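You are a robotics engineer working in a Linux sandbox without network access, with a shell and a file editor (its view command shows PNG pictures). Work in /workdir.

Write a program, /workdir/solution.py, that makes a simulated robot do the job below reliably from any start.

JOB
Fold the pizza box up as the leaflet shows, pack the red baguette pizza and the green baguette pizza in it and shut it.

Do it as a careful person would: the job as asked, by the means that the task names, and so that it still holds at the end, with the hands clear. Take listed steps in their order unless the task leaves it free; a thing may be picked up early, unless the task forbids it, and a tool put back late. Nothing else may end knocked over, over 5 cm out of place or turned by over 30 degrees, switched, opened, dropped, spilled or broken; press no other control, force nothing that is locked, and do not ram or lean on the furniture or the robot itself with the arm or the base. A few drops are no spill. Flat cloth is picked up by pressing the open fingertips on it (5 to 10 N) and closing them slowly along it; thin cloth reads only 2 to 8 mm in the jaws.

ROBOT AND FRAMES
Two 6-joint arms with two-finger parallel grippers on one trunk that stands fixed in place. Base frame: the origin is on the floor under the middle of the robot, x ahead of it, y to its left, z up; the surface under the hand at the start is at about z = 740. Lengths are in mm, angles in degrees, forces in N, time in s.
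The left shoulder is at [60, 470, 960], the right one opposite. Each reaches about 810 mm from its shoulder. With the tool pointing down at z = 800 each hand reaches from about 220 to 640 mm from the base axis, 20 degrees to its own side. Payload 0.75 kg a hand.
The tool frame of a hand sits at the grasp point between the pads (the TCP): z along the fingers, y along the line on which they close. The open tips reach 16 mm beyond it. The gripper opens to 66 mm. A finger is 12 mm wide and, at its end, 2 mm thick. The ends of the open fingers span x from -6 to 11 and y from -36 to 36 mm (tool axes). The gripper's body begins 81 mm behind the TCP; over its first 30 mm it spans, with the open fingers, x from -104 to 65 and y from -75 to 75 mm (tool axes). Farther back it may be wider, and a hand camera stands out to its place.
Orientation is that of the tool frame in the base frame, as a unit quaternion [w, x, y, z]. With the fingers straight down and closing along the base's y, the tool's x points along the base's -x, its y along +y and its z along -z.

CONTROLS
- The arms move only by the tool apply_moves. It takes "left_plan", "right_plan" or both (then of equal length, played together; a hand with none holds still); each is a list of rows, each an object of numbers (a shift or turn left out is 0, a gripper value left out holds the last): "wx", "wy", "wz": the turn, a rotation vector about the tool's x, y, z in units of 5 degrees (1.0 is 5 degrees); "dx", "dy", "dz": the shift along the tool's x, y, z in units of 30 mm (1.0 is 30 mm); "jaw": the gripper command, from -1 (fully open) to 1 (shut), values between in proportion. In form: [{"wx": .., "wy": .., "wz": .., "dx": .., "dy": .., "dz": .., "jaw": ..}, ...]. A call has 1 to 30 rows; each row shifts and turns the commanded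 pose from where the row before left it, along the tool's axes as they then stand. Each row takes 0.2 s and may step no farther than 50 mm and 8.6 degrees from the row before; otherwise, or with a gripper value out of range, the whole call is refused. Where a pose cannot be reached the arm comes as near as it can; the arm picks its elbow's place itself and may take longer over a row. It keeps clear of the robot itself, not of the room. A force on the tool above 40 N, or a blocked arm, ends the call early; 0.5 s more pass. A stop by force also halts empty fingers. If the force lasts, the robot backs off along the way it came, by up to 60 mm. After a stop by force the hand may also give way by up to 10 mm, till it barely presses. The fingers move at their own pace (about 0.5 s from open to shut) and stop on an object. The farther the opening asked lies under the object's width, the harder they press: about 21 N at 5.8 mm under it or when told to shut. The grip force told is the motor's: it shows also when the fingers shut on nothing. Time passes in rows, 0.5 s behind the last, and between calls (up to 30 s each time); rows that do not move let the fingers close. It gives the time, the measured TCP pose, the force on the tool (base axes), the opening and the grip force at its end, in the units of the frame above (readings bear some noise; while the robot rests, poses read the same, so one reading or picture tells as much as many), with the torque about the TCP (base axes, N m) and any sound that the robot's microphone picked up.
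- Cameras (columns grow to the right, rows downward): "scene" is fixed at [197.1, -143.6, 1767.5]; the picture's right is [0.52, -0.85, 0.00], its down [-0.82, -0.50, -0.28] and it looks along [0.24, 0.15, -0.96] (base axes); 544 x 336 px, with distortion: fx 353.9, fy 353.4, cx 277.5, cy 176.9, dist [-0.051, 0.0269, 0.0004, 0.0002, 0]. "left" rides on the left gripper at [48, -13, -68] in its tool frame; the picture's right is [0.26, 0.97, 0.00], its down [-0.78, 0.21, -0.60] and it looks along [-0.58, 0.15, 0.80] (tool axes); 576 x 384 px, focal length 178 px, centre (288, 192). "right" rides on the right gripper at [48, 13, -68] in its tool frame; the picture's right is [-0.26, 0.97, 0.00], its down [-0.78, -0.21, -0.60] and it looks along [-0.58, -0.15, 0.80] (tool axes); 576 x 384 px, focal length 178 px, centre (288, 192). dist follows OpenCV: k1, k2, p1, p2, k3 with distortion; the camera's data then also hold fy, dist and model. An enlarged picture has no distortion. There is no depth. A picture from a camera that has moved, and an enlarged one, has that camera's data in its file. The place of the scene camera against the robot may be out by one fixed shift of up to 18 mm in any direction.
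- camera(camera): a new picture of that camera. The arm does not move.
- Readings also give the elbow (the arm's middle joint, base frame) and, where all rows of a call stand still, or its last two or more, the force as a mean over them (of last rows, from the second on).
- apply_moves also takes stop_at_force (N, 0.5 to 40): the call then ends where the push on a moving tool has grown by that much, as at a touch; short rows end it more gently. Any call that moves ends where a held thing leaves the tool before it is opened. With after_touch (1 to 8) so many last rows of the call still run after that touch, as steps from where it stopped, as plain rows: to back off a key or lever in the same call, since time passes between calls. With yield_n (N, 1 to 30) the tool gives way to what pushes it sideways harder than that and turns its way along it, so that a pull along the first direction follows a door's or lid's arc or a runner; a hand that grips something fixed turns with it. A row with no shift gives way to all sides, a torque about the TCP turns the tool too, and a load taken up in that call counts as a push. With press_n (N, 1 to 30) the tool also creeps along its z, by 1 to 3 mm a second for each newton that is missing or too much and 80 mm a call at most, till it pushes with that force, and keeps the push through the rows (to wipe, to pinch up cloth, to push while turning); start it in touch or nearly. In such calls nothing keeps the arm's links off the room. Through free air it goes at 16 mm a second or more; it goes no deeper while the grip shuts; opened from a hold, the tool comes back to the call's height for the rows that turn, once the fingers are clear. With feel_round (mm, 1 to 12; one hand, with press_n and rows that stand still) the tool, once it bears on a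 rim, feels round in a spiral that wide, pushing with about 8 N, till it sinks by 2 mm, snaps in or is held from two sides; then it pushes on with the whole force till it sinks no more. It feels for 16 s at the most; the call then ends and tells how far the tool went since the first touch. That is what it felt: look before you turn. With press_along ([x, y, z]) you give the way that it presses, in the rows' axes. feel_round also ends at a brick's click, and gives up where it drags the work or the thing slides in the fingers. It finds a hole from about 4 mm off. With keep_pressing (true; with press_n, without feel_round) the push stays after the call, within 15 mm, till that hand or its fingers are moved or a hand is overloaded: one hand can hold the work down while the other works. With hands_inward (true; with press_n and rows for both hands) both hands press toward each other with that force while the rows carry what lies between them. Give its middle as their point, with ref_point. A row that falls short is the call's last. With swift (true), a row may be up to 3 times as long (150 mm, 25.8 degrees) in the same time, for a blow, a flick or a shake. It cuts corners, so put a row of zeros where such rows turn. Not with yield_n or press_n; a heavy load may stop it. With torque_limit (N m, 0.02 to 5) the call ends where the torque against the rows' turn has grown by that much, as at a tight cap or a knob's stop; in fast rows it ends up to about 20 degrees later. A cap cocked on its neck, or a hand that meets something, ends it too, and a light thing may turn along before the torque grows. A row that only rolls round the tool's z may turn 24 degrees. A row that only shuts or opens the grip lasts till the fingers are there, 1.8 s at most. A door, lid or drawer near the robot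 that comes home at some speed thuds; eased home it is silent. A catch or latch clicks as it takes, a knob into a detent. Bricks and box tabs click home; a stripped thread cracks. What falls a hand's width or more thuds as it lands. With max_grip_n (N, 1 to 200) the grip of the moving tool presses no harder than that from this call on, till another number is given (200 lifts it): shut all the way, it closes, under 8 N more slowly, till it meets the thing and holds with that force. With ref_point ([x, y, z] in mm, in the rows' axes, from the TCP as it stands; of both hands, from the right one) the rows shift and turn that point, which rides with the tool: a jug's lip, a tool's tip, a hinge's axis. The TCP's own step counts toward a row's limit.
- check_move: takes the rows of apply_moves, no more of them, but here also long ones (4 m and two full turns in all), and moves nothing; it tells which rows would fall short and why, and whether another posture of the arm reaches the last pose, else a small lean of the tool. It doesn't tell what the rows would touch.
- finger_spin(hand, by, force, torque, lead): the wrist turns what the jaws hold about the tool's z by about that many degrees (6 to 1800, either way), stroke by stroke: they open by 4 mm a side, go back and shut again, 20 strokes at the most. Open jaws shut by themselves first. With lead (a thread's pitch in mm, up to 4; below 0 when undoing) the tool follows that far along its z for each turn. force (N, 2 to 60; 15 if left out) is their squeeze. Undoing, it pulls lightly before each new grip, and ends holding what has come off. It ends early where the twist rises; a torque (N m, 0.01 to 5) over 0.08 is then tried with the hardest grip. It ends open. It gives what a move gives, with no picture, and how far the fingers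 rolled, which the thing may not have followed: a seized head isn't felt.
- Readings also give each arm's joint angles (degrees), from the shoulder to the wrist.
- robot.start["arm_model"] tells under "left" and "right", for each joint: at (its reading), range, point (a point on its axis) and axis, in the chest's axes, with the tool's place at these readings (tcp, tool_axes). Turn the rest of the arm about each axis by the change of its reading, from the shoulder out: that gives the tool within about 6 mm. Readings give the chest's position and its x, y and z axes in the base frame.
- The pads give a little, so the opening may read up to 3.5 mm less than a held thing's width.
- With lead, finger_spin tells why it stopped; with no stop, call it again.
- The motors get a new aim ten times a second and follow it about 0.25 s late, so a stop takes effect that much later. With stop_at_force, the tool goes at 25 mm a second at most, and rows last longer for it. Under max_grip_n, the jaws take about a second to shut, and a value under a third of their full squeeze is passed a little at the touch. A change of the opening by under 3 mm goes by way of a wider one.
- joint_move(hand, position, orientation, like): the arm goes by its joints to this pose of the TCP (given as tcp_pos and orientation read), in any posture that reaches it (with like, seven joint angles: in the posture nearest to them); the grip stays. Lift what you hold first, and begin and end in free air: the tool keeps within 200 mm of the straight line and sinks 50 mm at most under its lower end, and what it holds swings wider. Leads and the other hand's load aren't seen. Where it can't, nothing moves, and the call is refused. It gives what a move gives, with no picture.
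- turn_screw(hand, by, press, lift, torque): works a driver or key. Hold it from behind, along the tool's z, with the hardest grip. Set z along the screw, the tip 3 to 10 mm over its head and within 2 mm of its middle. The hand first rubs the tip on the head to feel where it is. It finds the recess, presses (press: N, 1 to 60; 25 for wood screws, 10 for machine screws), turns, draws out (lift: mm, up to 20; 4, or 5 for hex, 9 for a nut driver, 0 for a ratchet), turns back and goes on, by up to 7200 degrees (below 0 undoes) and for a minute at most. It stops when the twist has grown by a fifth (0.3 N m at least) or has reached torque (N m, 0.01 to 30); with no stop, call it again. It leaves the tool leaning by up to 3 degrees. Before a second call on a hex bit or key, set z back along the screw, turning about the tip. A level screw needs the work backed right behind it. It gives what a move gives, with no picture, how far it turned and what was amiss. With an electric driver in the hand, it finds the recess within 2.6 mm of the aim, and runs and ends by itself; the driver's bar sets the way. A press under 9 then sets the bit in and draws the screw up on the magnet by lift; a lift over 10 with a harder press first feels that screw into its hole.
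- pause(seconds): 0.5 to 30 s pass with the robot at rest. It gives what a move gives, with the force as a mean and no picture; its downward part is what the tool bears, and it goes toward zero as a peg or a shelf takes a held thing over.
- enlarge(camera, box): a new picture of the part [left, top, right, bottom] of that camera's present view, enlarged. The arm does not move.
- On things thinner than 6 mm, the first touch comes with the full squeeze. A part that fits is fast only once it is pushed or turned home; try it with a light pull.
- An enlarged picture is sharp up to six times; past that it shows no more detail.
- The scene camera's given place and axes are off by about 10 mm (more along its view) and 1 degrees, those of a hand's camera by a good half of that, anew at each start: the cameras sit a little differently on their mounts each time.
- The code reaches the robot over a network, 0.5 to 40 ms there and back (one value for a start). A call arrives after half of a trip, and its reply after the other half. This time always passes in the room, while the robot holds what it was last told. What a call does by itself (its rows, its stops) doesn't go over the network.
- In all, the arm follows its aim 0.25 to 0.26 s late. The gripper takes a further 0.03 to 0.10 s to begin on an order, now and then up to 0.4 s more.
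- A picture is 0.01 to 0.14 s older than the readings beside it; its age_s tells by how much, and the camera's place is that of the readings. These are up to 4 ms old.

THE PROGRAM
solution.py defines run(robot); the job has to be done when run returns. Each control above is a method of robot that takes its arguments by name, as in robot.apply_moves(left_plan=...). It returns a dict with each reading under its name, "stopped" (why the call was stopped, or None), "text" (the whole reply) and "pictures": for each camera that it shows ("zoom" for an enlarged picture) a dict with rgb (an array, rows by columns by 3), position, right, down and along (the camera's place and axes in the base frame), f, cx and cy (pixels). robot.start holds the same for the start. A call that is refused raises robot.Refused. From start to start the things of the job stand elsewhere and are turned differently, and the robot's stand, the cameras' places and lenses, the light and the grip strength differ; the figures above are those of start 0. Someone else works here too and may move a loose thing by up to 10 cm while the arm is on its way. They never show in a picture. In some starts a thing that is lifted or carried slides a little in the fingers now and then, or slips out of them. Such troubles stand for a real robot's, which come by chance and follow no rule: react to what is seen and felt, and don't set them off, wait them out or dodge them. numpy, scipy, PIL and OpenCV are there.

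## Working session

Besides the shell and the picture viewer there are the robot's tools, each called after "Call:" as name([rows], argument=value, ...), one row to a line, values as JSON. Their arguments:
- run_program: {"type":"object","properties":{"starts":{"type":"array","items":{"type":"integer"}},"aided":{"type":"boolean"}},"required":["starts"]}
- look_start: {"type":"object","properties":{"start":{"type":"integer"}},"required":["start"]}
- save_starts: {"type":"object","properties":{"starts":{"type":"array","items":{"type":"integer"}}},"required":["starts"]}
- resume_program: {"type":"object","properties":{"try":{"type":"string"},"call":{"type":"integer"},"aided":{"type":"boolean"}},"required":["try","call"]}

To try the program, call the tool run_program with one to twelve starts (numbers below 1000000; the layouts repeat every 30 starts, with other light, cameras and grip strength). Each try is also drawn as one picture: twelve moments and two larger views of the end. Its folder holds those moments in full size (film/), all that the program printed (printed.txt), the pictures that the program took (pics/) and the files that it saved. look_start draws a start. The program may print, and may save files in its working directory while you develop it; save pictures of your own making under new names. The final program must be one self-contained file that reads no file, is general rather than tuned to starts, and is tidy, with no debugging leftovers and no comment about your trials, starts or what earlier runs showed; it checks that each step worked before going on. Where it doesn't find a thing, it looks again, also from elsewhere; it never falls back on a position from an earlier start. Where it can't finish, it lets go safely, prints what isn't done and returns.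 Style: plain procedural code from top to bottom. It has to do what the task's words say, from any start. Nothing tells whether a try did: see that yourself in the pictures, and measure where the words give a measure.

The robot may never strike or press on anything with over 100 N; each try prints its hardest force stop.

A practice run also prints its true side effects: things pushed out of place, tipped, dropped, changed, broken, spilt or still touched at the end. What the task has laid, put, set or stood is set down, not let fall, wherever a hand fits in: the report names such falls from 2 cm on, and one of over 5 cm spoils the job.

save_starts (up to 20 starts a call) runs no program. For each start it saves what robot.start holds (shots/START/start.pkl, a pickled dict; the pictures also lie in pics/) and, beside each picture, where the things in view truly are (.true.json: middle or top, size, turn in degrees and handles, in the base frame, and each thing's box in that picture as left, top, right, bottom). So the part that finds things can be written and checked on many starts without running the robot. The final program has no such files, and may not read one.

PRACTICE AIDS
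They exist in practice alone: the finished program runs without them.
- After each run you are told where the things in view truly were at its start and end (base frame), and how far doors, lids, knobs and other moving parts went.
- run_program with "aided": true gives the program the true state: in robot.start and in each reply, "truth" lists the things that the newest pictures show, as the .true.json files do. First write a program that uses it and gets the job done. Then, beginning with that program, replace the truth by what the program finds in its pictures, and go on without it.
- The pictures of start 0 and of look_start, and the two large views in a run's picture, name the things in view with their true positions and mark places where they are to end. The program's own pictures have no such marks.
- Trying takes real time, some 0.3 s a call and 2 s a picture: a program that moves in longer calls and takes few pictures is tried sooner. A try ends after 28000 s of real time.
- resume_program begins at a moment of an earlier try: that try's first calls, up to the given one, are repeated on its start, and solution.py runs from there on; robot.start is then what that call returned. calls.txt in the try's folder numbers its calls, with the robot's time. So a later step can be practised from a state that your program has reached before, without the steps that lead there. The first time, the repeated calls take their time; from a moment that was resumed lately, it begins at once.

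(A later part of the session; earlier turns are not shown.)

```bash
cd /workdir; wc -l w/*.py; ls runs | tail -5
```

```text
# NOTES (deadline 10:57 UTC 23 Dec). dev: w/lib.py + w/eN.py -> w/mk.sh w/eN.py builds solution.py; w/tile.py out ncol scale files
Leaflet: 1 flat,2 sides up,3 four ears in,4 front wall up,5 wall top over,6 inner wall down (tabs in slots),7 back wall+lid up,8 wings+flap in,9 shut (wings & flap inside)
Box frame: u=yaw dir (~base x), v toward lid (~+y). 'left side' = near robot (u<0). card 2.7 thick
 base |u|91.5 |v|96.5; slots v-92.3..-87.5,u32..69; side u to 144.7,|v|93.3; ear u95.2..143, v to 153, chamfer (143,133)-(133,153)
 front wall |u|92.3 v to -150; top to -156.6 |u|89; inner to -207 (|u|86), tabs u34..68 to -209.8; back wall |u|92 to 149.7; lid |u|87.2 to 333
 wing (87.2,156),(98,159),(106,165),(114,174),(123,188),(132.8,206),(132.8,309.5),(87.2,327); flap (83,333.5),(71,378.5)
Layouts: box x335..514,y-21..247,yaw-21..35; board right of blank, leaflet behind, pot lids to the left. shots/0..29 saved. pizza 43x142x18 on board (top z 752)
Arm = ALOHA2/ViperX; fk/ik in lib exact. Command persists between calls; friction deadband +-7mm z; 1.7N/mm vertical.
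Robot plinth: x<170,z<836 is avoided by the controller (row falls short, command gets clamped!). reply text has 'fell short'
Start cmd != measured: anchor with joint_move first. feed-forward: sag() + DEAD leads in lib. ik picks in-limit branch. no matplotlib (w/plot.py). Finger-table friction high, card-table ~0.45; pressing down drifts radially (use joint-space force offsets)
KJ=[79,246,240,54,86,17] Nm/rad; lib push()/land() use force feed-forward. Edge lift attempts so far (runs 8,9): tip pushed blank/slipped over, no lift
w/dry.py START = kinematic dry run of solution.py (catches reach errors). Friction lift on the edge is unreliable (run 18: only 1 of 7; tip climbs as lateral force grows)
Run 19: friction lift WORKS 12/12 with inner face of open finger, tilt 8-22deg (ramp), N=12, land with Fz=-5, IF the tip's LOW corner leads (y-tilt 0, or y-tilt with yaw 15 so low corner touches first). Slip = tip jumps inward (detect by reading). Lift force ~4N at 9deg.
   25 w/bun.py
  526 w/core.py
   44 w/dev.py
   40 w/dry.py
   30 w/e1.py
   23 w/e10.py
   14 w/e11.py
   21 w/e12.py
   35 w/e13.py
   19 w/e14.py
   26 w/e15.py
   27 w/e16.py
    4 w/e17.py
    3 w/e18.py
   10 w/e19.py
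   12 w/e2.py
   27 w/e3.py
   19 w/e4.py
   15 w/e5.py
   35 w/e6.py
   28 w/e7.py
   35 w/e8.py
   20 w/e9.py
   21 w/geo.py
   13 w/lay.py
    7 w/lg.py
  225 w/lib.py
   15 w/mont.py
   13 w/ov.py
   19 w/plot.py
   96 w/prim.py
   19 w/t1.py
   46 w/t2.py
   14 w/t3.py
   15 w/t4.py
   14 w/t5.py
   14 w/t6.py
   28 w/t7.py
   12 w/tile.py
   12 w/top.py
   54 w/vis.py
 1675 total
034_start23
035_start23
036_start23
037_start23
038_start23
```

```bash
cd /workdir; cat w/core.py
```

```text
import cv2
import numpy as np
from scipy.optimize import least_squares
from scipy.spatial.transform import Rotation

HANDS = ('left', 'right')
SIGN = {'left': -1.0, 'right': 1.0}
TABLE = 740.0
CARD = 2.8
S = {}      # the robot, its last reply and what is known of the things
ARM = {}    # for each hand: calibration, wanted joint angles, last command


class Trouble(Exception):
    """A step that cannot be finished."""


# ---------------------------------------------------------------- geometry

def vec(*x):
    return np.array(x, float)


UP = vec(0, 0, 1)


def unit(v):
    return np.asarray(v, float) / np.linalg.norm(v)


def sin(deg):
    return np.sin(np.radians(deg))


def cos(deg):
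    return np.cos(np.radians(deg))


def rot_x(a):
    c, s = cos(a), sin(a)
    return np.array([[1, 0, 0], [0, c, -s], [0, s, c]])


def rot_y(a):
    c, s = cos(a), sin(a)
    return np.array([[c, 0, s], [0, 1, 0], [-s, 0, c]])


def rot_z(a):
    c, s = cos(a), sin(a)
    return np.array([[c, -s, 0], [s, c, 0], [0, 0, 1]])


def turn(w):
    """The matrix of a rotation vector in degrees."""
    return cv2.Rodrigues(np.radians(np.asarray(w, float)))[0]


def turn_of(R):
    return np.degrees(Rotation.from_matrix(R).as_rotvec())


def axes(z, y):
    """Tool axes with the fingers along z, closing as nearly along y as they can."""
    z = unit(z)
    y = unit(y - z * np.dot(y, z))
    return np.c_[np.cross(y, z), y, z]


def between(a, b, t):
    return a[0] + (b[0] - a[0]) * t, a[1] @ turn(turn_of(a[1].T @ b[1]) * t)


# ---------------------------------------------------------------- arm model

LIMITS = np.array([[-175, 175], [-104, 70], [2, 178], [-175, 175], [-105, 126], [-175, 175]], float)
DEADBAND = vec(0.25, 0.56, 0.47, 0.15, 0.12, 0.38)     # degrees lost to friction
STIFFNESS = vec(79, 246, 240, 54, 86, 17)              # N m / rad
HAND_LENGTH = 199.7


def shoulder(h):
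    return vec(60, -470 * SIGN[h], 960)


def chain(root, q):
    """TCP, tool axes, elbow and wrist for six joint angles."""
    upper = rot_z(q[0]) @ rot_y(q[1])
    elbow = root + upper @ vec(60, 0, 300)
    fore = upper @ rot_y(q[2])
    wrist = elbow + fore[:, 2] * 300
    R = fore @ rot_z(q[3]) @ rot_y(q[4]) @ rot_z(q[5])
    return wrist + R[:, 2] * HAND_LENGTH, R, elbow, wrist


def solve_chain(root, pose, near):
    """Joint angles for a pose and the margin to the nearest limit (negative: out of reach)."""
    d = pose[0] - pose[1][:, 2] * HAND_LENGTH - root
    r, far, upper = np.hypot(d[0], d[1]), np.linalg.norm(d), np.hypot(60, 300)
    bend = np.arccos(np.clip((far ** 2 - upper ** 2 - 300 ** 2) / (600 * upper), -1, 1))
    crank = np.arctan2(60, 300)
    lift = np.arctan2(r, d[2]) - np.arctan2(300 * np.sin(bend), upper + 300 * np.cos(bend)) - crank
    arm = np.degrees([np.arctan2(d[1], d[0]), lift, bend + crank])
    M = (rot_z(arm[0]) @ rot_y(arm[1] + arm[2])).T @ pose[1]
    options = [np.r_[arm, np.degrees([np.arctan2(s * M[1, 2], s * M[0, 2]), s * np.arccos(np.clip(M[2, 2], -1, 1)),
                                      np.arctan2(s * M[2, 1], -s * M[2, 0])])] for s in (1, -1)]
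    room = lambda q: np.minimum(q - LIMITS[:, 0], LIMITS[:, 1] - q)
    q = min(options, key=lambda q: np.abs(q - near).sum() + 20 * np.maximum(8 - room(q)[3:], 0).sum())
    return q, min(room(q).min(), upper + 300 - far)


def pose_of(h, q):
    return chain(ARM[h]['root'], q)[:2]


def joints_for(h, pose, near=None):
    return solve_chain(ARM[h]['root'], pose, ARM[h]['q'] if near is None else near)


def read_pose(h):
    w, x, y, z = S['reply'][h + '_orientation']
    return vec(*S['reply'][h + '_tcp_pos']), Rotation.from_quat([x, y, z, w]).as_matrix()


def read_joints(h):
    j, s = S['reply'][h + '_joint angles'], SIGN[h]
    return vec(s * j[0], j[1], j[3], s * j[4], j[5], s * j[6])


def motor_joints(h):
    """The motors' angles, refined by the pose reading where the wrist allows it."""
    coarse = read_joints(h)
    fine = solve_chain(shoulder(h), read_pose(h), coarse)[0]
    return fine if np.abs(fine - coarse).max() < 1 else coarse


def true_pose(h):
    return pose_of(h, motor_joints(h) + ARM[h]['offset'])


def tip_now(h):
    p, R = true_pose(h)
    return p + R @ ARM[h]['tip']


def force(h):
    return vec(*S['reply'][h + '_ft_force'])


def give(h, q, push):
    """How far the joints give way (degrees) to the arm's weight and to a push of the tip."""
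    root = ARM[h]['root']
    p, R, elbow, wrist = chain(root, q)
    fore = rot_z(q[0]) @ rot_y(q[1] + q[2])
    across = rot_z(q[0])[:, 1]
    spin = np.array([UP, across, across, fore[:, 2], fore @ rot_z(q[3])[:, 1], R[:, 2]])
    origin = np.array([root, root, elbow, wrist, wrist, wrist])
    moment = lambda point, f: (np.cross(point - origin, f) * spin).sum(1)
    sag = moment(wrist + R[:, 2] * 90, -UP) * vec(0, 0.95 / 400, 0.55 / 300, 0.65 / 90, 0.35 / 90, 0)
    return sag - np.degrees(moment(p + R @ ARM[h]['tip'], push) / 1000 / STIFFNESS)


# ---------------------------------------------------------------- motion
# A way is a list of (joint angles, opening in mm or None, push of the tip in N or None).

def command(h, q, push):
    """The pose to command so that the soft arm really gets to q and pushes as asked."""
    a = ARM[h]
    a['lead'] = np.clip(a['lead'] + 4 * (q - a['q']), -DEADBAND, DEADBAND)
    a['q'] = q
    if push is not None:
        a['push'] = np.asarray(push, float)
    return chain(shoulder(h), q - a['offset'] + a['lead'] + a['bias'] - give(h, q, a['push']))[:2]


def rows_for(h, way):
    rows = []
    for q, opening, push in way:
        a, b = ARM[h]['sent'], command(h, q, push)
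        ARM[h]['sent'] = b
        shift, w = a[1].T @ (b[0] - a[0]) / 30, turn_of(a[1].T @ b[1]) / 5
        row = dict(zip(('dx', 'dy', 'dz', 'wx', 'wy', 'wz'), map(float, np.r_[shift, w])))
        if opening is not None:
            row['jaw'] = float(np.clip(1 - opening / 33, -1, 1))
        rows.append(row)
    return rows


def go(left=None, right=None, **options):
    """Plays the ways together. False if the robot stopped on the way."""
    ways = {h: list(w) for h, w in (('left', left), ('right', right)) if w}
    count = max(map(len, ways.values()))
    for way in ways.values():
        way += [(way[-1][0], None, None)] * (count - len(way))
    for i in range(0, count, 30):
        plans = {h + '_plan': rows_for(h, way[i:i + 30]) for h, way in ways.items()}
        S['reply'] = S['robot'].apply_moves(**plans, **options)
        hear()
        if S['reply']['stopped']:
            for h in HANDS:
                ARM[h].update(sent=read_pose(h), q=motor_joints(h) + ARM[h]['offset'], push=np.zeros(3))
            return False
    return True


def hear():
    pass


def swing(h, q1, opening=None):
    """A way that is straight in joint space."""
    q0, n = ARM[h]['q'], 1
    while True:
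        qs = [q0 + (q1 - q0) * k / n for k in range(n + 1)]
        poses = [pose_of(h, q) for q in qs]
        if np.abs(q1 - q0).max() / n < 9 and all(
                np.linalg.norm(a[0] - b[0]) < 32 and np.linalg.norm(turn_of(a[1].T @ b[1])) < 6
                for a, b in zip(poses, poses[1:])):
            return [(q, opening, None) for q in qs[1:]]
        n += 1


def line(h, *poses, step=30, rows=1, opening=None, push=None):
    """A way on straight lines through the poses, over which the push changes evenly."""
    q, way = ARM[h]['q'], []
    a = pose_of(h, q)
    for b in poses:
        size = max(np.linalg.norm(b[0] - a[0]) / step, np.linalg.norm(turn_of(a[1].T @ b[1])) / 6)
        n = max(rows, int(np.ceil(size)))
        for k in range(1, n + 1):
            q, margin = joints_for(h, between(a, b, k / n), q)
            if margin < 0:
                raise Trouble(f'the {h} hand cannot reach {np.round(b[0])}')
            way.append(q)
        a = b
    old = ARM[h]['push']
    new = old if push is None else np.asarray(push, float)
    return [(q, opening, old + (new - old) * (k + 1) / len(way)) for k, q in enumerate(way)]


def wanted(h):
    return pose_of(h, ARM[h]['q'])


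def move(h, *poses, **how):
    return go(**{h: line(h, *poses, **how)})


def shift(h, by, **how):
    p, R = wanted(h)
    return move(h, (p + by, R), **how)


def at_tip(h, point, R):
    return point - R @ ARM[h]['tip'], R


def trim(h):
    """Learns what is left of the tracking error, in free air."""
    a = ARM[h]
    a['bias'] = np.clip(a['bias'] + a['q'] - a['offset'] - motor_joints(h), -1.5, 1.5)


def anchor(h):
    """Makes the robot's commanded pose known, by a joint move to where the hand is."""
    pose, q, s = read_pose(h), motor_joints(h), SIGN[h]
    x, y, z, w = Rotation.from_matrix(pose[1]).as_quat()
    S['reply'] = S['robot'].joint_move(hand=h, position=pose[0].tolist(), orientation=[float(v) for v in (w, x, y, z)],
                                       like=[float(v) for v in (s * q[0], q[1], 0, q[2], s * q[3], q[4], s * q[5])])
    ARM[h].update(sent=pose, q=q + ARM[h]['offset'], lead=np.zeros(6), push=np.zeros(3))


def begin(robot):
    S.update(robot=robot, reply=robot.start)
    for h in HANDS:
        ARM[h] = dict(root=shoulder(h), offset=np.zeros(6), bias=np.zeros(6), tip=vec(1, 0, 16))
    for h in HANDS:
        anchor(h)


def park_joints(h):
    return joints_for(h, (vec(330, -430 * SIGN[h], 1000), axes(-UP, vec(0, 1, 0))), np.zeros(6))[0]


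# ---------------------------------------------------------------- the blank
# Box frame: u across the blank, v along it toward the lid, z up from the table.

HALF_OUTLINE = [
    (0, -207), (34, -207), (34, -209.8), (68, -209.8), (68, -207), (86, -207), (89, -156.6), (89, -150),
    (92.3, -150), (92.3, -96), (95.2, -96), (95.2, -153), (133, -153), (143, -133), (143, -93.3), (144.7, -93.3),
    (144.7, 93.3), (143, 93.3), (143, 133), (133, 153), (95.2, 153), (95.2, 96), (92, 96), (92, 149.7),
    (87.2, 149.7), (87.2, 156), (98, 159), (106, 165), (114, 174), (123, 188), (132.8, 206), (132.8, 309.5),
    (87.2, 327), (87.2, 333), (83, 333.5), (71, 378.5), (0, 378.5)]
SLOT = [(32, -92.3), (32, -87.5), (69, -87.5), (69, -92.3), (32, -92.3)]


def blank_edges():
    """Points on the flat blank's edges, their outward normals, and whether they border a narrow cut."""
    points, normals, narrow = [], [], []
    for polygon in (HALF_OUTLINE, SLOT):
        for a, b in zip(np.array(polygon, float), np.array(polygon[1:], float)):
            length = np.linalg.norm(b - a)
            t = (b - a) / length
            for s in np.arange(4, length - 3, 6):
                for side in (1, -1):
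                    points.append((side * (a + t * s)[0], (a + t * s)[1], CARD))
                    normals.append((side * t[1], -t[0], 0))
                    narrow.append(polygon is SLOT or (a[0] == b[0] and 91 < a[0] < 96))
    return np.array(points), np.array(normals), np.array(narrow)


def box_point(u, v, z):
    return S['box'][0] + S['box'][1] @ vec(u, v, z)


def box_dir(u, v, z):
    return S['box'][1] @ vec(u, v, z)


def in_box(point):
    return (point - S['box'][0]) @ S['box'][1]


def box_pose(x):
    return vec(x[0], x[1], TABLE), rot_z(x[2])


def box_numbers():
    return vec(*S['box'][0][:2], np.degrees(np.arctan2(S['box'][1][1, 0], S['box'][1][0, 0])))


# ---------------------------------------------------------------- pictures

def picture(camera):
    """A new picture, with the place of its camera as well as it is known."""
    reply = S['robot'].camera(camera=camera)
    seen(reply)
    pic = dict(reply['pictures'][camera])
    pic['smooth'] = cv2.GaussianBlur(pic['rgb'].astype(np.float32), (0, 0), 0.7)
    u, _, vt = np.linalg.svd(np.array([pic['right'], pic['down'], pic['along']], float).T)
    pic['eye'] = vec(*pic['position']), u @ vt
    if camera in HANDS:
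        pic['hand'], pic['joints'] = camera, motor_joints(camera)
        p, R = read_pose(camera)
        mount = ARM[camera].setdefault('mount', (R.T @ (pic['eye'][0] - p), R.T @ pic['eye'][1]))
        pic['eye'] = ride(true_pose(camera), mount)
    return pic


def seen(reply):
    pass


def ride(a, b):
    """The pose b, given in the frame a."""
    return a[0] + a[1] @ b[0], a[1] @ b[1]


def inverse(a):
    return -a[1].T @ a[0], a[1].T


def nudged(a, x):
    return a[0] + x[:3], turn(x[3:6]) @ a[1]


def project(pic, eye, points):
    """Pixels of the points and their depths."""
    q = (points - eye[0]) @ eye[1]
    depth = np.maximum(q[:, 2], 1e-3)
    x, y = q[:, 0] / depth, q[:, 1] / depth
    if pic.get('dist') is not None:
        k1, k2, p1, p2, k3 = pic['dist']
        r2 = np.minimum(x * x + y * y, 1.5)
        g = 1 + k1 * r2 + k2 * r2 ** 2 + k3 * r2 ** 3
        x, y = x * g + 2 * p1 * x * y + p2 * (r2 + 2 * x * x), y * g + p1 * (r2 + 2 * y * y) + 2 * p2 * x * y
    return np.c_[pic['f'] * x + pic['cx'] - 0.5, pic.get('fy', pic['f']) * y + pic['cy'] - 0.5], q[:, 2]


MAP_X, MAP_Y, MAP_STEP = 100.0, -700.0, 4.0


def from_above(pic, z=TABLE):
    """The picture laid out on a level plane: rows along x, columns along y. Black where nothing is seen."""
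    x, y = np.meshgrid(np.arange(MAP_X, 860, MAP_STEP), np.arange(MAP_Y, 860, MAP_STEP), indexing='ij')
    uv, depth = project(pic, pic['eye'], np.c_[x.ravel(), y.ravel(), np.full(x.size, z)])
    uv[depth < 20] = -99
    uv = np.clip(uv, -99, 9999).reshape(*x.shape, 2).astype(np.float32)
    return cv2.remap(pic['smooth'], uv[..., 0], uv[..., 1], cv2.INTER_LINEAR)


def spot_blank(pic):
    """Rough x, y and turn of the flat blank, and how well it matches (1 at best)."""
    top = from_above(pic)
    bright = top.max(2) > 70
    paleness = top[..., 2] / np.maximum(top[..., 0], 1)
    card = np.where(bright, np.clip((paleness - 0.83) / 0.08, -1, 1), 0).astype(np.float32)
    card = np.pad(card, 100)
    outline = np.array(HALF_OUTLINE + [(-u, v) for u, v in HALF_OUTLINE[::-1]])
    best = (-1, None)
    for yaw in range(-60, 61, 3):
        inside = np.zeros((221, 221), np.uint8)
        cv2.fillPoly(inside, [np.int32(np.round(outline @ rot_z(yaw)[:2, :2].T / MAP_STEP + 110))[:, ::-1]], 1)
        disc = cv2.getStructuringElement(cv2.MORPH_ELLIPSE, (13, 13))
        rim = inside - cv2.erode(inside, disc)
        template = (0.3 * inside + rim - (cv2.dilate(inside, disc) - inside)).astype(np.float32)
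        match = cv2.matchTemplate(card, template, cv2.TM_CCORR) / np.abs(template).sum()
        i, j = np.unravel_index(match.argmax(), match.shape)
        if match[i, j] > best[0]:
            best = match[i, j], vec(MAP_X + (i + 10) * MAP_STEP, MAP_Y + (j + 10) * MAP_STEP, yaw)
    return best[1], best[0]


def find_edges(pic, eye, points, normals, radius):
    """Looks across each model edge for the step from card to something darker."""
    uv, depth = project(pic, eye, points)
    along = project(pic, eye, points + np.cross(normals, UP))[0] - uv
    across = np.c_[along[:, 1], -along[:, 0]]
    across /= np.linalg.norm(across, axis=1)[:, None] + 1e-9
    scale = (across * (project(pic, eye, points + normals)[0] - uv)).sum(1)
    across *= np.sign(scale)[:, None]
    s = np.arange(-radius - 2, radius + 2.01, 0.5)
    grid = np.clip(uv[:, None] + s[None, :, None] * across[:, None], -99, 9999).astype(np.float32)
    colour = cv2.remap(pic['smooth'], grid[..., 0], grid[..., 1], cv2.INTER_LINEAR, borderMode=cv2.BORDER_REPLICATE)
    fall, inner, s = colour[:, 3:-5, 2] - colour[:, 5:-3, 2], colour[:, :-8], s[4:-4]
    score = fall * (inner[..., 2] > 80) * (inner[..., 2] > 0.85 * inner[..., 0]) * (1 - 0.4 * np.abs(s) / radius)
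    k, i = np.arange(len(uv)), score.argmax(1).clip(1, len(s) - 2)
    a, b, c = fall[k, i - 1], fall[k, i], fall[k, i + 1]
    off = s[i] + np.clip(0.25 * (a - c) / np.minimum(a - 2 * b + c, -1e-6), -0.5, 0.5)
    height, width = pic['smooth'].shape[:2]
    found = (depth > 25) & (uv > 3).all(1) & (uv < (width - 4, height - 4)).all(1)
    found &= (score[k, i] > 7) & (np.abs(off) < radius - 0.6)
    return found, uv + across * off[:, None], across, np.abs(scale)


def misfit(pic, eye, match):
    points, pixels, across = match
    return ((project(pic, eye, points)[0] - pixels) * across).sum(1)


def match_blank(pic, box):
    """Fits the camera's pose to the flat blank. Gives that pose in the box frame and the edges that agree."""
    points, normals, narrow = blank_edges()
    start, x = ride(inverse(box), pic['eye']), np.zeros(6)
    for radius in (24, 16, 10, 6, 4, 2.5, 2.5):
        found, pixels, across, scale = find_edges(pic, nudged(start, x), points, normals, radius)
        found &= ~narrow | ((radius < 5) & (scale > 1))
        match = points[found], pixels[found], across[found]
        x = least_squares(lambda x: np.r_[misfit(pic, nudged(start, x), match) * 8 / radius, x[:3] / 20, x[3:] / 5],
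                          x, loss='cauchy').x
    good = np.abs(misfit(pic, nudged(start, x), match)) < 1
    return nudged(start, x), tuple(m[good] for m in match)


# ---------------------------------------------------------------- calibration

def body_corners(pose):
    return np.array([(x, y, -81) for x in (-104, 65) for y in (-75, 75)]) @ pose[1].T + pose[0]


def viewpoints(h, pic, count):
    """Postures, as unlike each other as can be, from which the hand's camera sees much of the blank's edge."""
    rng = np.random.default_rng(0)
    edge = blank_edges()[0][::4] @ S['box'][1].T + S['box'][0]
    options = []
    for _ in range(6000):
        z = rot_z(rng.uniform(0, 360)) @ rot_y(rng.uniform(0, 50)) @ -UP
        pose = (vec(rng.uniform(260, 500), S['box'][0][1] + rng.uniform(-220, 220), rng.uniform(830, 950)),
                axes(z, rot_z(rng.uniform(0, 360))[:, 0]))
        corners, eye = body_corners(pose), ride(pose, ARM[h]['mount'])
        if corners[:, 2].min() < 850 or corners[:, 0].max() > 570 or corners[:, 0].min() < 200 or eye[1][2, 2] > -0.65:
            continue
        q, margin = joints_for(h, pose, np.zeros(6))
        uv, depth = project(pic, eye, edge)
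        free = (depth > 50) & (np.abs(uv[:, 0] - 288) < 280) & (uv[:, 1] > 5)
        free &= (uv[:, 1] < 130) | ((np.abs(uv[:, 0] - 288) < 60) & (uv[:, 1] < 380))
        if margin > 10 and abs(q[3]) < 80 and q[4] > 20 and abs(q[5]) < 150 and free.mean() > 0.3:
            options.append(q)
    weight = vec(2, 1, 1, 1.5, 1.5, 0.6)
    chosen = options[:1]
    while len(chosen) < min(count, len(options)):
        chosen.append(max(options, key=lambda q: min(np.linalg.norm((q - c) * weight) for c in chosen)))
    return sorted(chosen, key=lambda q: q[5] * SIGN[h])


def adjust(pictures):
    """Joint offsets, shoulder places, camera mounts and the blank's pose that explain all the pictures."""
    first = box_numbers()
    spread = np.r_[30, 30, 10, np.tile([1.5] * 3 + [2.5] * 3 + [3] * 3 + [6] * 3 + [0.6] * 3, 2)]

    def parts(x, h):
        y = x[3 + 15 * HANDS.index(h):][:15]
        return y[:6], shoulder(h) + y[6:9], nudged(ARM[h]['mount'], y[9:])

    def errors(x, pic):
        offset, root, mount = parts(x, pic['hand'])
        eye = ride(chain(root, pic['joints'] + offset), mount)
        return misfit(pic, ride(inverse(box_pose(first + x[:3])), eye), pic['match'])

    x = np.zeros(len(spread))
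    for softness in (4, 0.7):
        x = least_squares(lambda x: np.concatenate([errors(x, p) / softness for p in pictures] + [3 * x / spread]),
                          x, loss='soft_l1', x_scale=spread, max_nfev=15).x
    return {h: parts(x, h) for h in HANDS}, first + x[:3], [np.median(np.abs(errors(x, p))) for p in pictures]


def calibrate():
    go(left=swing('left', park_joints('left'), 66), right=swing('right', park_joints('right'), 66))
    rough, _ = spot_blank(picture('scene'))
    S['box'] = box_pose(rough)
    pictures = []
    for h in HANDS:
        for q in viewpoints(h, picture(h), 9):
            go(**{h: swing(h, q) + [(q, None, None)]})
            pic = picture(h)
            guesses = [box_numbers() + (dx, dy, 0) for dx, dy in ((0, 0), (30, 0), (-30, 0), (0, 30), (0, -30))]
            eye, pic['match'] = max((match_blank(pic, box_pose(g)) for g in guesses), key=lambda t: len(t[1][0]))
            if len(pic['match'][0]) > 70:
                pictures.append(pic)
        go(**{h: swing(h, park_joints(h))})
    arms, box, errors = adjust(pictures)
    print('calibration', [len(p['match'][0]) for p in pictures], np.round(errors, 2), rough, box)
    S['box'] = box_pose(box)
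    for h in HANDS:
        ARM[h]['offset'], ARM[h]['root'], ARM[h]['mount'] = arms[h]
        ARM[h]['q'] = ARM[h]['q'] + ARM[h]['offset']
```

```bash
cd /workdir; cat w/dev.py w/prim.py w/e19.py w/mk2.sh
```

```text
# ================================================================ DEV ONLY
import pickle, os
np.set_printoptions(precision=1,suppress=True,linewidth=200)
SHORT={'left side':'L','right side':'R','left front ear':'LF','right front ear':'RF','left back ear':'LB','right back ear':'RB','front wall':'F','wall top':'T','inner wall':'I','back wall':'B','lid':'lid','left lid wing':'LW','right lid wing':'RW','lid flap':'flap'}
def seen(reply):
    if 'truth' in reply:
        t=reply['truth']; S.setdefault('T',{}).update({x['name']:x for x in (t['things'] if isinstance(t,dict) else t)}); S['fresh']={x['name'] for x in (t['things'] if isinstance(t,dict) else t)}
_hear=hear
def hear():
    _hear(); r=S['reply']
    S.setdefault('log',[]).append(({h:(ARM[h]['q'],ARM[h]['push'],ARM[h]['tip'],ARM[h]['sent']) for h in HANDS},{k:v for k,v in r.items() if k not in ('pictures','truth')},S.get('box')))
    for l in r['text'].split('\n'):
        if 'short' in l or 'sound' in l or 'click' in l or 'heard' in l: print('   TEXT',l[:200])
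    if r['stopped']: print('   STOP',r['time_s'],r['stopped'][:90])
def ang(n): return S['T']['pizza box '+{v:k for k,v in SHORT.items()}[n]]['now']
def fb(h): return (force(h)@S['box'][1]).round(1).tolist()
def tb(h): return in_box(tip_now(h))
def tr(tag='',at=None,size=170):
    sc=S['robot'].start['pictures'].get('scene') or S.get('sc') or S['robot'].camera(camera='scene')['pictures']['scene']; S['sc']=sc
    eye=(vec(*sc['position']),np.array([sc['right'],sc['down'],sc['along']]).T); at=box_point(0,30,20) if at is None else at
    c,d=project(sc,eye,at[None]); c=c[0]; w=size*sc['f']/d[0]*1.6
    seen(S['robot'].enlarge(camera='scene',box=[int(x) for x in (max(0,c[0]-w),max(0,c[1]-w*.62),min(544,c[0]+w),min(336,c[1]+w*.62))]))
    if 'T' not in S: return print(' ',tag)
    T=S['T']; b=T.get('pizza box',{})
    print(' ',tag,[int(x) for x in b.get('centre',[])],b.get('yaw'),f"t{b.get('tilt')}" if b.get('tilt') else '',' '.join(f"{SHORT[n[10:]]}={t['now']:.0f}{'' if n in S['fresh'] else '?'}" for n,t in T.items() if n.startswith('pizza box ') and n[10:] in SHORT and abs(t['now'])>0.5))
def setup(robot):
    """calibrate, or take the cached calibration of this start"""
    begin(robot); seen(robot.start); key=tuple(robot.start['left_tcp_pos'])
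    if key in CACHE:
        x=np.array(CACHE[key]); S['box']=box_pose(x[:3])
        for i,h in enumerate(HANDS):
            y=x[3+15*i:][:15]; ARM[h].update(offset=y[:6],root=y[6:9],mount=(y[9:12],turn(y[12:15])),q=ARM[h]['q']+y[:6])
        go(left=swing('left',park_joints('left'),66),right=swing('right',park_joints('right'),66))
    else:
        calibrate()
        x=np.concatenate([box_numbers()]+[np.r_[ARM[h]['offset'],ARM[h]['root'],ARM[h]['mount'][0],turn_of(ARM[h]['mount'][1])] for h in HANDS])
        open('cache.txt','w').write(f'{key}:{np.round(x,3).tolist()},\n')
def run(robot):
    try: main(robot)
    except Exception as e:
        import traceback; print(traceback.format_exc()[-700:])
    finally: pickle.dump(S.get('log'),open('log.pkl','wb'))
def reach(h,pose,opening=None):
    q,m=joints_for(h,pose)
    if m<0: raise Trouble(f'reach {h} {pose[0]} {q} {m}')
    return go(**{h:swing(h,q,opening)})
def press(h,F,n=2):
    for _ in range(n):
        e=F+force(h)
        if np.linalg.norm(e)<2: break
        move(h,wanted(h),push=ARM[h]['push']+.7*e,rows=1)
    ARM[h]['extra']=ARM[h]['push']-F
def hold(h,u,v,lean,F=26,z=CARD):
    R=axes(box_dir(*lean),np.cross(box_dir(*lean),-UP)); ARM[h]['tip']=vec(8,0,16)
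    P=lambda z: at_tip(h,box_point(u,v,z),R)
    reach(h,P(90),0); move(h,P(z+6)); trim(h); move(h,P(z),rows=2); move(h,P(z),push=-UP*F*.6,rows=3); press(h,-UP*F)
def unhold(h):
    move(h,wanted(h),push=[0,0,0],rows=2); shift(h,UP*90)
def hook(h,d,tilt,xs,side=0,yaw=0):
    d=unit(box_dir(*d)); R=axes(d*sin(tilt)-UP*cos(tilt),d); R=turn(UP*yaw)@turn(d*side)@R
    if R[:,0]@box_dir(*xs)<0: R=R@rot_z(180)
    ARM[h]['tip']=vec(2,-np.sign(R[:,1]@d)*33,16); return R
def other(h): return HANDS[1-HANDS.index(h)]
def both(h,pose,F,rows=2,share=.5,Fh=26):
    o=other(h); F=np.asarray(F,float)
    return go(**{h:line(h,pose,push=F,rows=rows),o:line(o,wanted(o),push=ARM[o].get('extra',0)-UP*Fh-share*F*vec(1,1,0),rows=rows)})
def catch(h,R,E,d,N):
    """tip on the table, against the edge at box point E, pushing along d"""
    d=box_dir(*d); E=box_point(*E); P=lambda s,z: at_tip(h,E+d*s+UP*z,R)
    reach(h,P(-7,40),66); move(h,P(-7,5)); trim(h); move(h,P(-7,.5),push=-UP*4,rows=2)
    both(h,P(0,.5),d*min(N,6)-UP*4,3); both(h,P(0,.5),d*N-UP*3,2)
def follow(h,poses,pushes,per=2,rows=2,gain=.7,show=None,share=.5):
    """through the poses with feedback after each call"""
    o=other(h); a=ARM[h]
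    for i in range(0,len(poses),per):
        way=[]; q0,p0=a['q'],a['push']
        for pose,F in zip(poses[i:i+per],pushes[i:i+per]):
            w=line(h,pose,push=F,rows=rows); way+=w; a['q'],a['push']=w[-1][0],w[-1][2]
        a['q'],a['push']=q0,p0; ways={h:way}
        if np.linalg.norm(ARM[o]['push'])>5 and share is not None: ways[o]=line(o,wanted(o),push=ARM[o]['extra']-26*UP-share*vec(*F)*vec(1,1,0),rows=len(way))
        if not go(**ways): return False
        e=in_box(wanted(h)[0]+wanted(h)[1]@a['tip'])-tb(h)
        a['bias']=np.clip(a['bias']+gain*(a['q']-a['offset']-motor_joints(h)),-3,3)
        if show is not None: print('  ',show,tb(h),'e',e,fb(h),end=''); tr()
    return True
def side_up(h,s,v,top=175,show=None):
    L,N=53.2,18; name='LR'[s>0]; o=other(h)
    R=hook(h,(-s,0,0),14,(0,s,0))
    catch(h,R,(s*144.7,v,0),(-s,0,0),N)
    a=0; Fz=5
    for i in range(12):
        b=a+6
        both(h,at_tip(h,box_point(s*(91.5+L*cos(b)),v,.5+L*sin(b)),R),box_dir(-s*N,0,Fz))
        t=tb(h); a0=a; a=np.degrees(np.arctan2(t[2]-1,s*t[0]-91.5)); print(round(a),end=' ')
        Fz+=.3*(4-(a-a0))
        if a>22: break
    both(h,wanted(h),[0,0,0]); shift(h,box_dir(s*20,0,5)); tr('free')
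    R=hook(h,(-s,0,0),30 if s>0 else 22,(0,s,0))
    P=lambda a,r=45,d=1.4: at_tip(h,box_point(s*(91.5+r*cos(a)+d*sin(a)),v,max(1.5,1.4+r*sin(a)-d*cos(a))),R)
    move(h,at_tip(h,box_point(s*153,v,6),R)); trim(h); move(h,at_tip(h,box_point(s*150,v,2),R)); move(h,at_tip(h,box_point(s*141,v,2),R),rows=2,push=box_dir(-s*2,0,0)); print('under',tb(h),fb(h))
    b=ARM[h]['bias'].copy(); A=list(np.arange(15,top+1,10.)); n=lambda a: box_dir(-s*sin(a),0,cos(a))
    follow(h,[P(a,np.interp(a,(30,110),(48,41)),np.interp(a,(40,70),(5,1.4))) for a in A],[n(a)*np.interp(a,(15,110),(5,8.5)) for a in A],show=show)
    move(h,*[P(a,41,6) for a in np.linspace(top,75,6)],push=[0,0,0]); ARM[h]['bias']=b; shift(h,box_dir(s*10,0,60)); tr('rest')
def bear(h,steps,**opt):
    """steps: (pose,opening,force wanted); learns the force error afterwards"""
    a=ARM[h]; way=[]; q0,p0=a['q'],a['push']
    for pose,o,F,n in steps:
        w=line(h,pose() if callable(pose) else pose,opening=o,push=a['extra']+F,rows=n); way+=w; a['q'],a['push']=w[-1][0],w[-1][2]
    a['q'],a['push']=q0,p0
    ok=go(**{h:way},**opt); a['extra']=np.clip(a['extra']+.7*(F+force(h)),-12,12); return ok
def crease(h,C,d,L,top=135,show=True,lift=50,F=23,b=2.5):
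    C=box_point(*C); d=box_dir(*d); ax=np.cross(d,UP)   # turning about ax lifts d
    R0=axes(-UP,d)
    if abs(joints_for(h,(C,R0),np.zeros(6))[0][5])>90: R0=R0@rot_z(180)
    sA=np.sign(R0[:,1]@d); a=ARM[h]; a['extra']=np.zeros(3); a['tip']=vec(1.5,-sA*25,16)
    def pose(t,o,b=b,z=CARD):
        R=turn(ax*t)@R0; return C-d*(b+2.2)+UP*z-R@vec(1.5,-sA*(o/2+2.2),16),R
    def rep(tag):
        o=S['reply'][h+'_opening']; p,R=true_pose(h)
        if show: print(tag,in_box(p+R@vec(1.5,-sA*(o/2+2.2),16)),fb(h),'x',a['extra']@S['box'][1],o,S['reply'][h+'_finger_force'],'tilt %.1f'%np.degrees(np.arcsin(R[:,1]@UP*sA)),end=''); tr()
    o=L+b+4; t0=-2.1
    reach(h,pose(t0,o,z=80),o); move(h,pose(t0,o,z=9)); trim(h); move(h,pose(t0,o,z=6),rows=2); trim(h)
    bear(h,[(pose(t0,o),None,-UP*2,2),(pose(t0,o),None,-UP*F*.6,2)]); bear(h,[(pose(t0,o),None,-UP*F,2)]); rep('landed')
    o=L+b-1.5
    bear(h,[(pose(t0,o),0,-UP*F-d*4,6)],max_grip_n=10); rep('grip')
    bear(h,[(pose(8,o),None,-UP*F-d*5,3)]); rep(8)
    for t in (20,35,lift):
        bear(h,[(pose(t,L-2,b=0),None,-UP*F-d*5,4)],max_grip_n=16); rep(t)
    bear(h,[(pose(lift,62,b=0),62,-UP*10,3),(pose(t0,62,b=0),None,-UP*10,1)],max_grip_n=200); rep('open')
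    bear(h,[(pose(t0,62,b=0),None,-UP*F,2)])
    for os in ((54,46),(40,34),(26,18),(10,0)):
        bear(h,[(pose(t0,max(o,3),b=0),o,-UP*F-d*(3 if o>12 else 0),1) for o in os]); rep(os)
    a['tip']=vec(1.5,0,16)
    Q=lambda t,r=10: at_tip(h,C+UP*1.4+turn(ax*t)@UP*r,turn(ax*t)@R0)
    move(h,Q(0,3),push=[0,0,0],rows=3); move(h,Q(0),opening=12,rows=2); move(h,Q(0),opening=0,rows=3); rep('regrip')
    for t in (25,top-84):
        move(h,Q(t/2+12),Q(t),push=-UP*5); rep(t)
    move(h,Q(25),Q(0),Q(-12),push=[0,0,0]); move(h,Q(-12),opening=30,rows=2); move(h,Q(-12,80)); rep('done')
def main(robot):
    setup(robot)
    crease('left',(91.5,20,0),(1,0,0),53.2,show=False)
    for h,p,z,y in (('left',(0,60,170),(0,-.3,-1),(1,0,0)),('left',(40,-20,200),(0,0,-1),(0,1,0)),('right',(-20,-150,170),(0,.5,-1),(1,0,0))):
        for s in (1,-1):
            R=axes(box_dir(*z),s*box_dir(*y))
            if abs(joints_for(h,(box_point(*p),R),np.zeros(6))[0][5])<120: break
        shift(h,UP*50); reach(h,(box_point(*p),R),66); picture(h)
        if h=='left' and p[0]: go(left=swing('left',park_joints('left')))
    tr()
#!/bin/bash
cd /workdir; cat runs/*/cache.txt w/cache.txt 2>/dev/null | sort -u > /tmp/c.txt; cp /tmp/c.txt w/cache.txt
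(cat w/core.py; cat w/steps.py 2>/dev/null; cat w/dev.py; echo "CACHE={"; cat w/cache.txt; echo "}"; cat "$@") > solution.py; python3 -m py_compile solution.py
```

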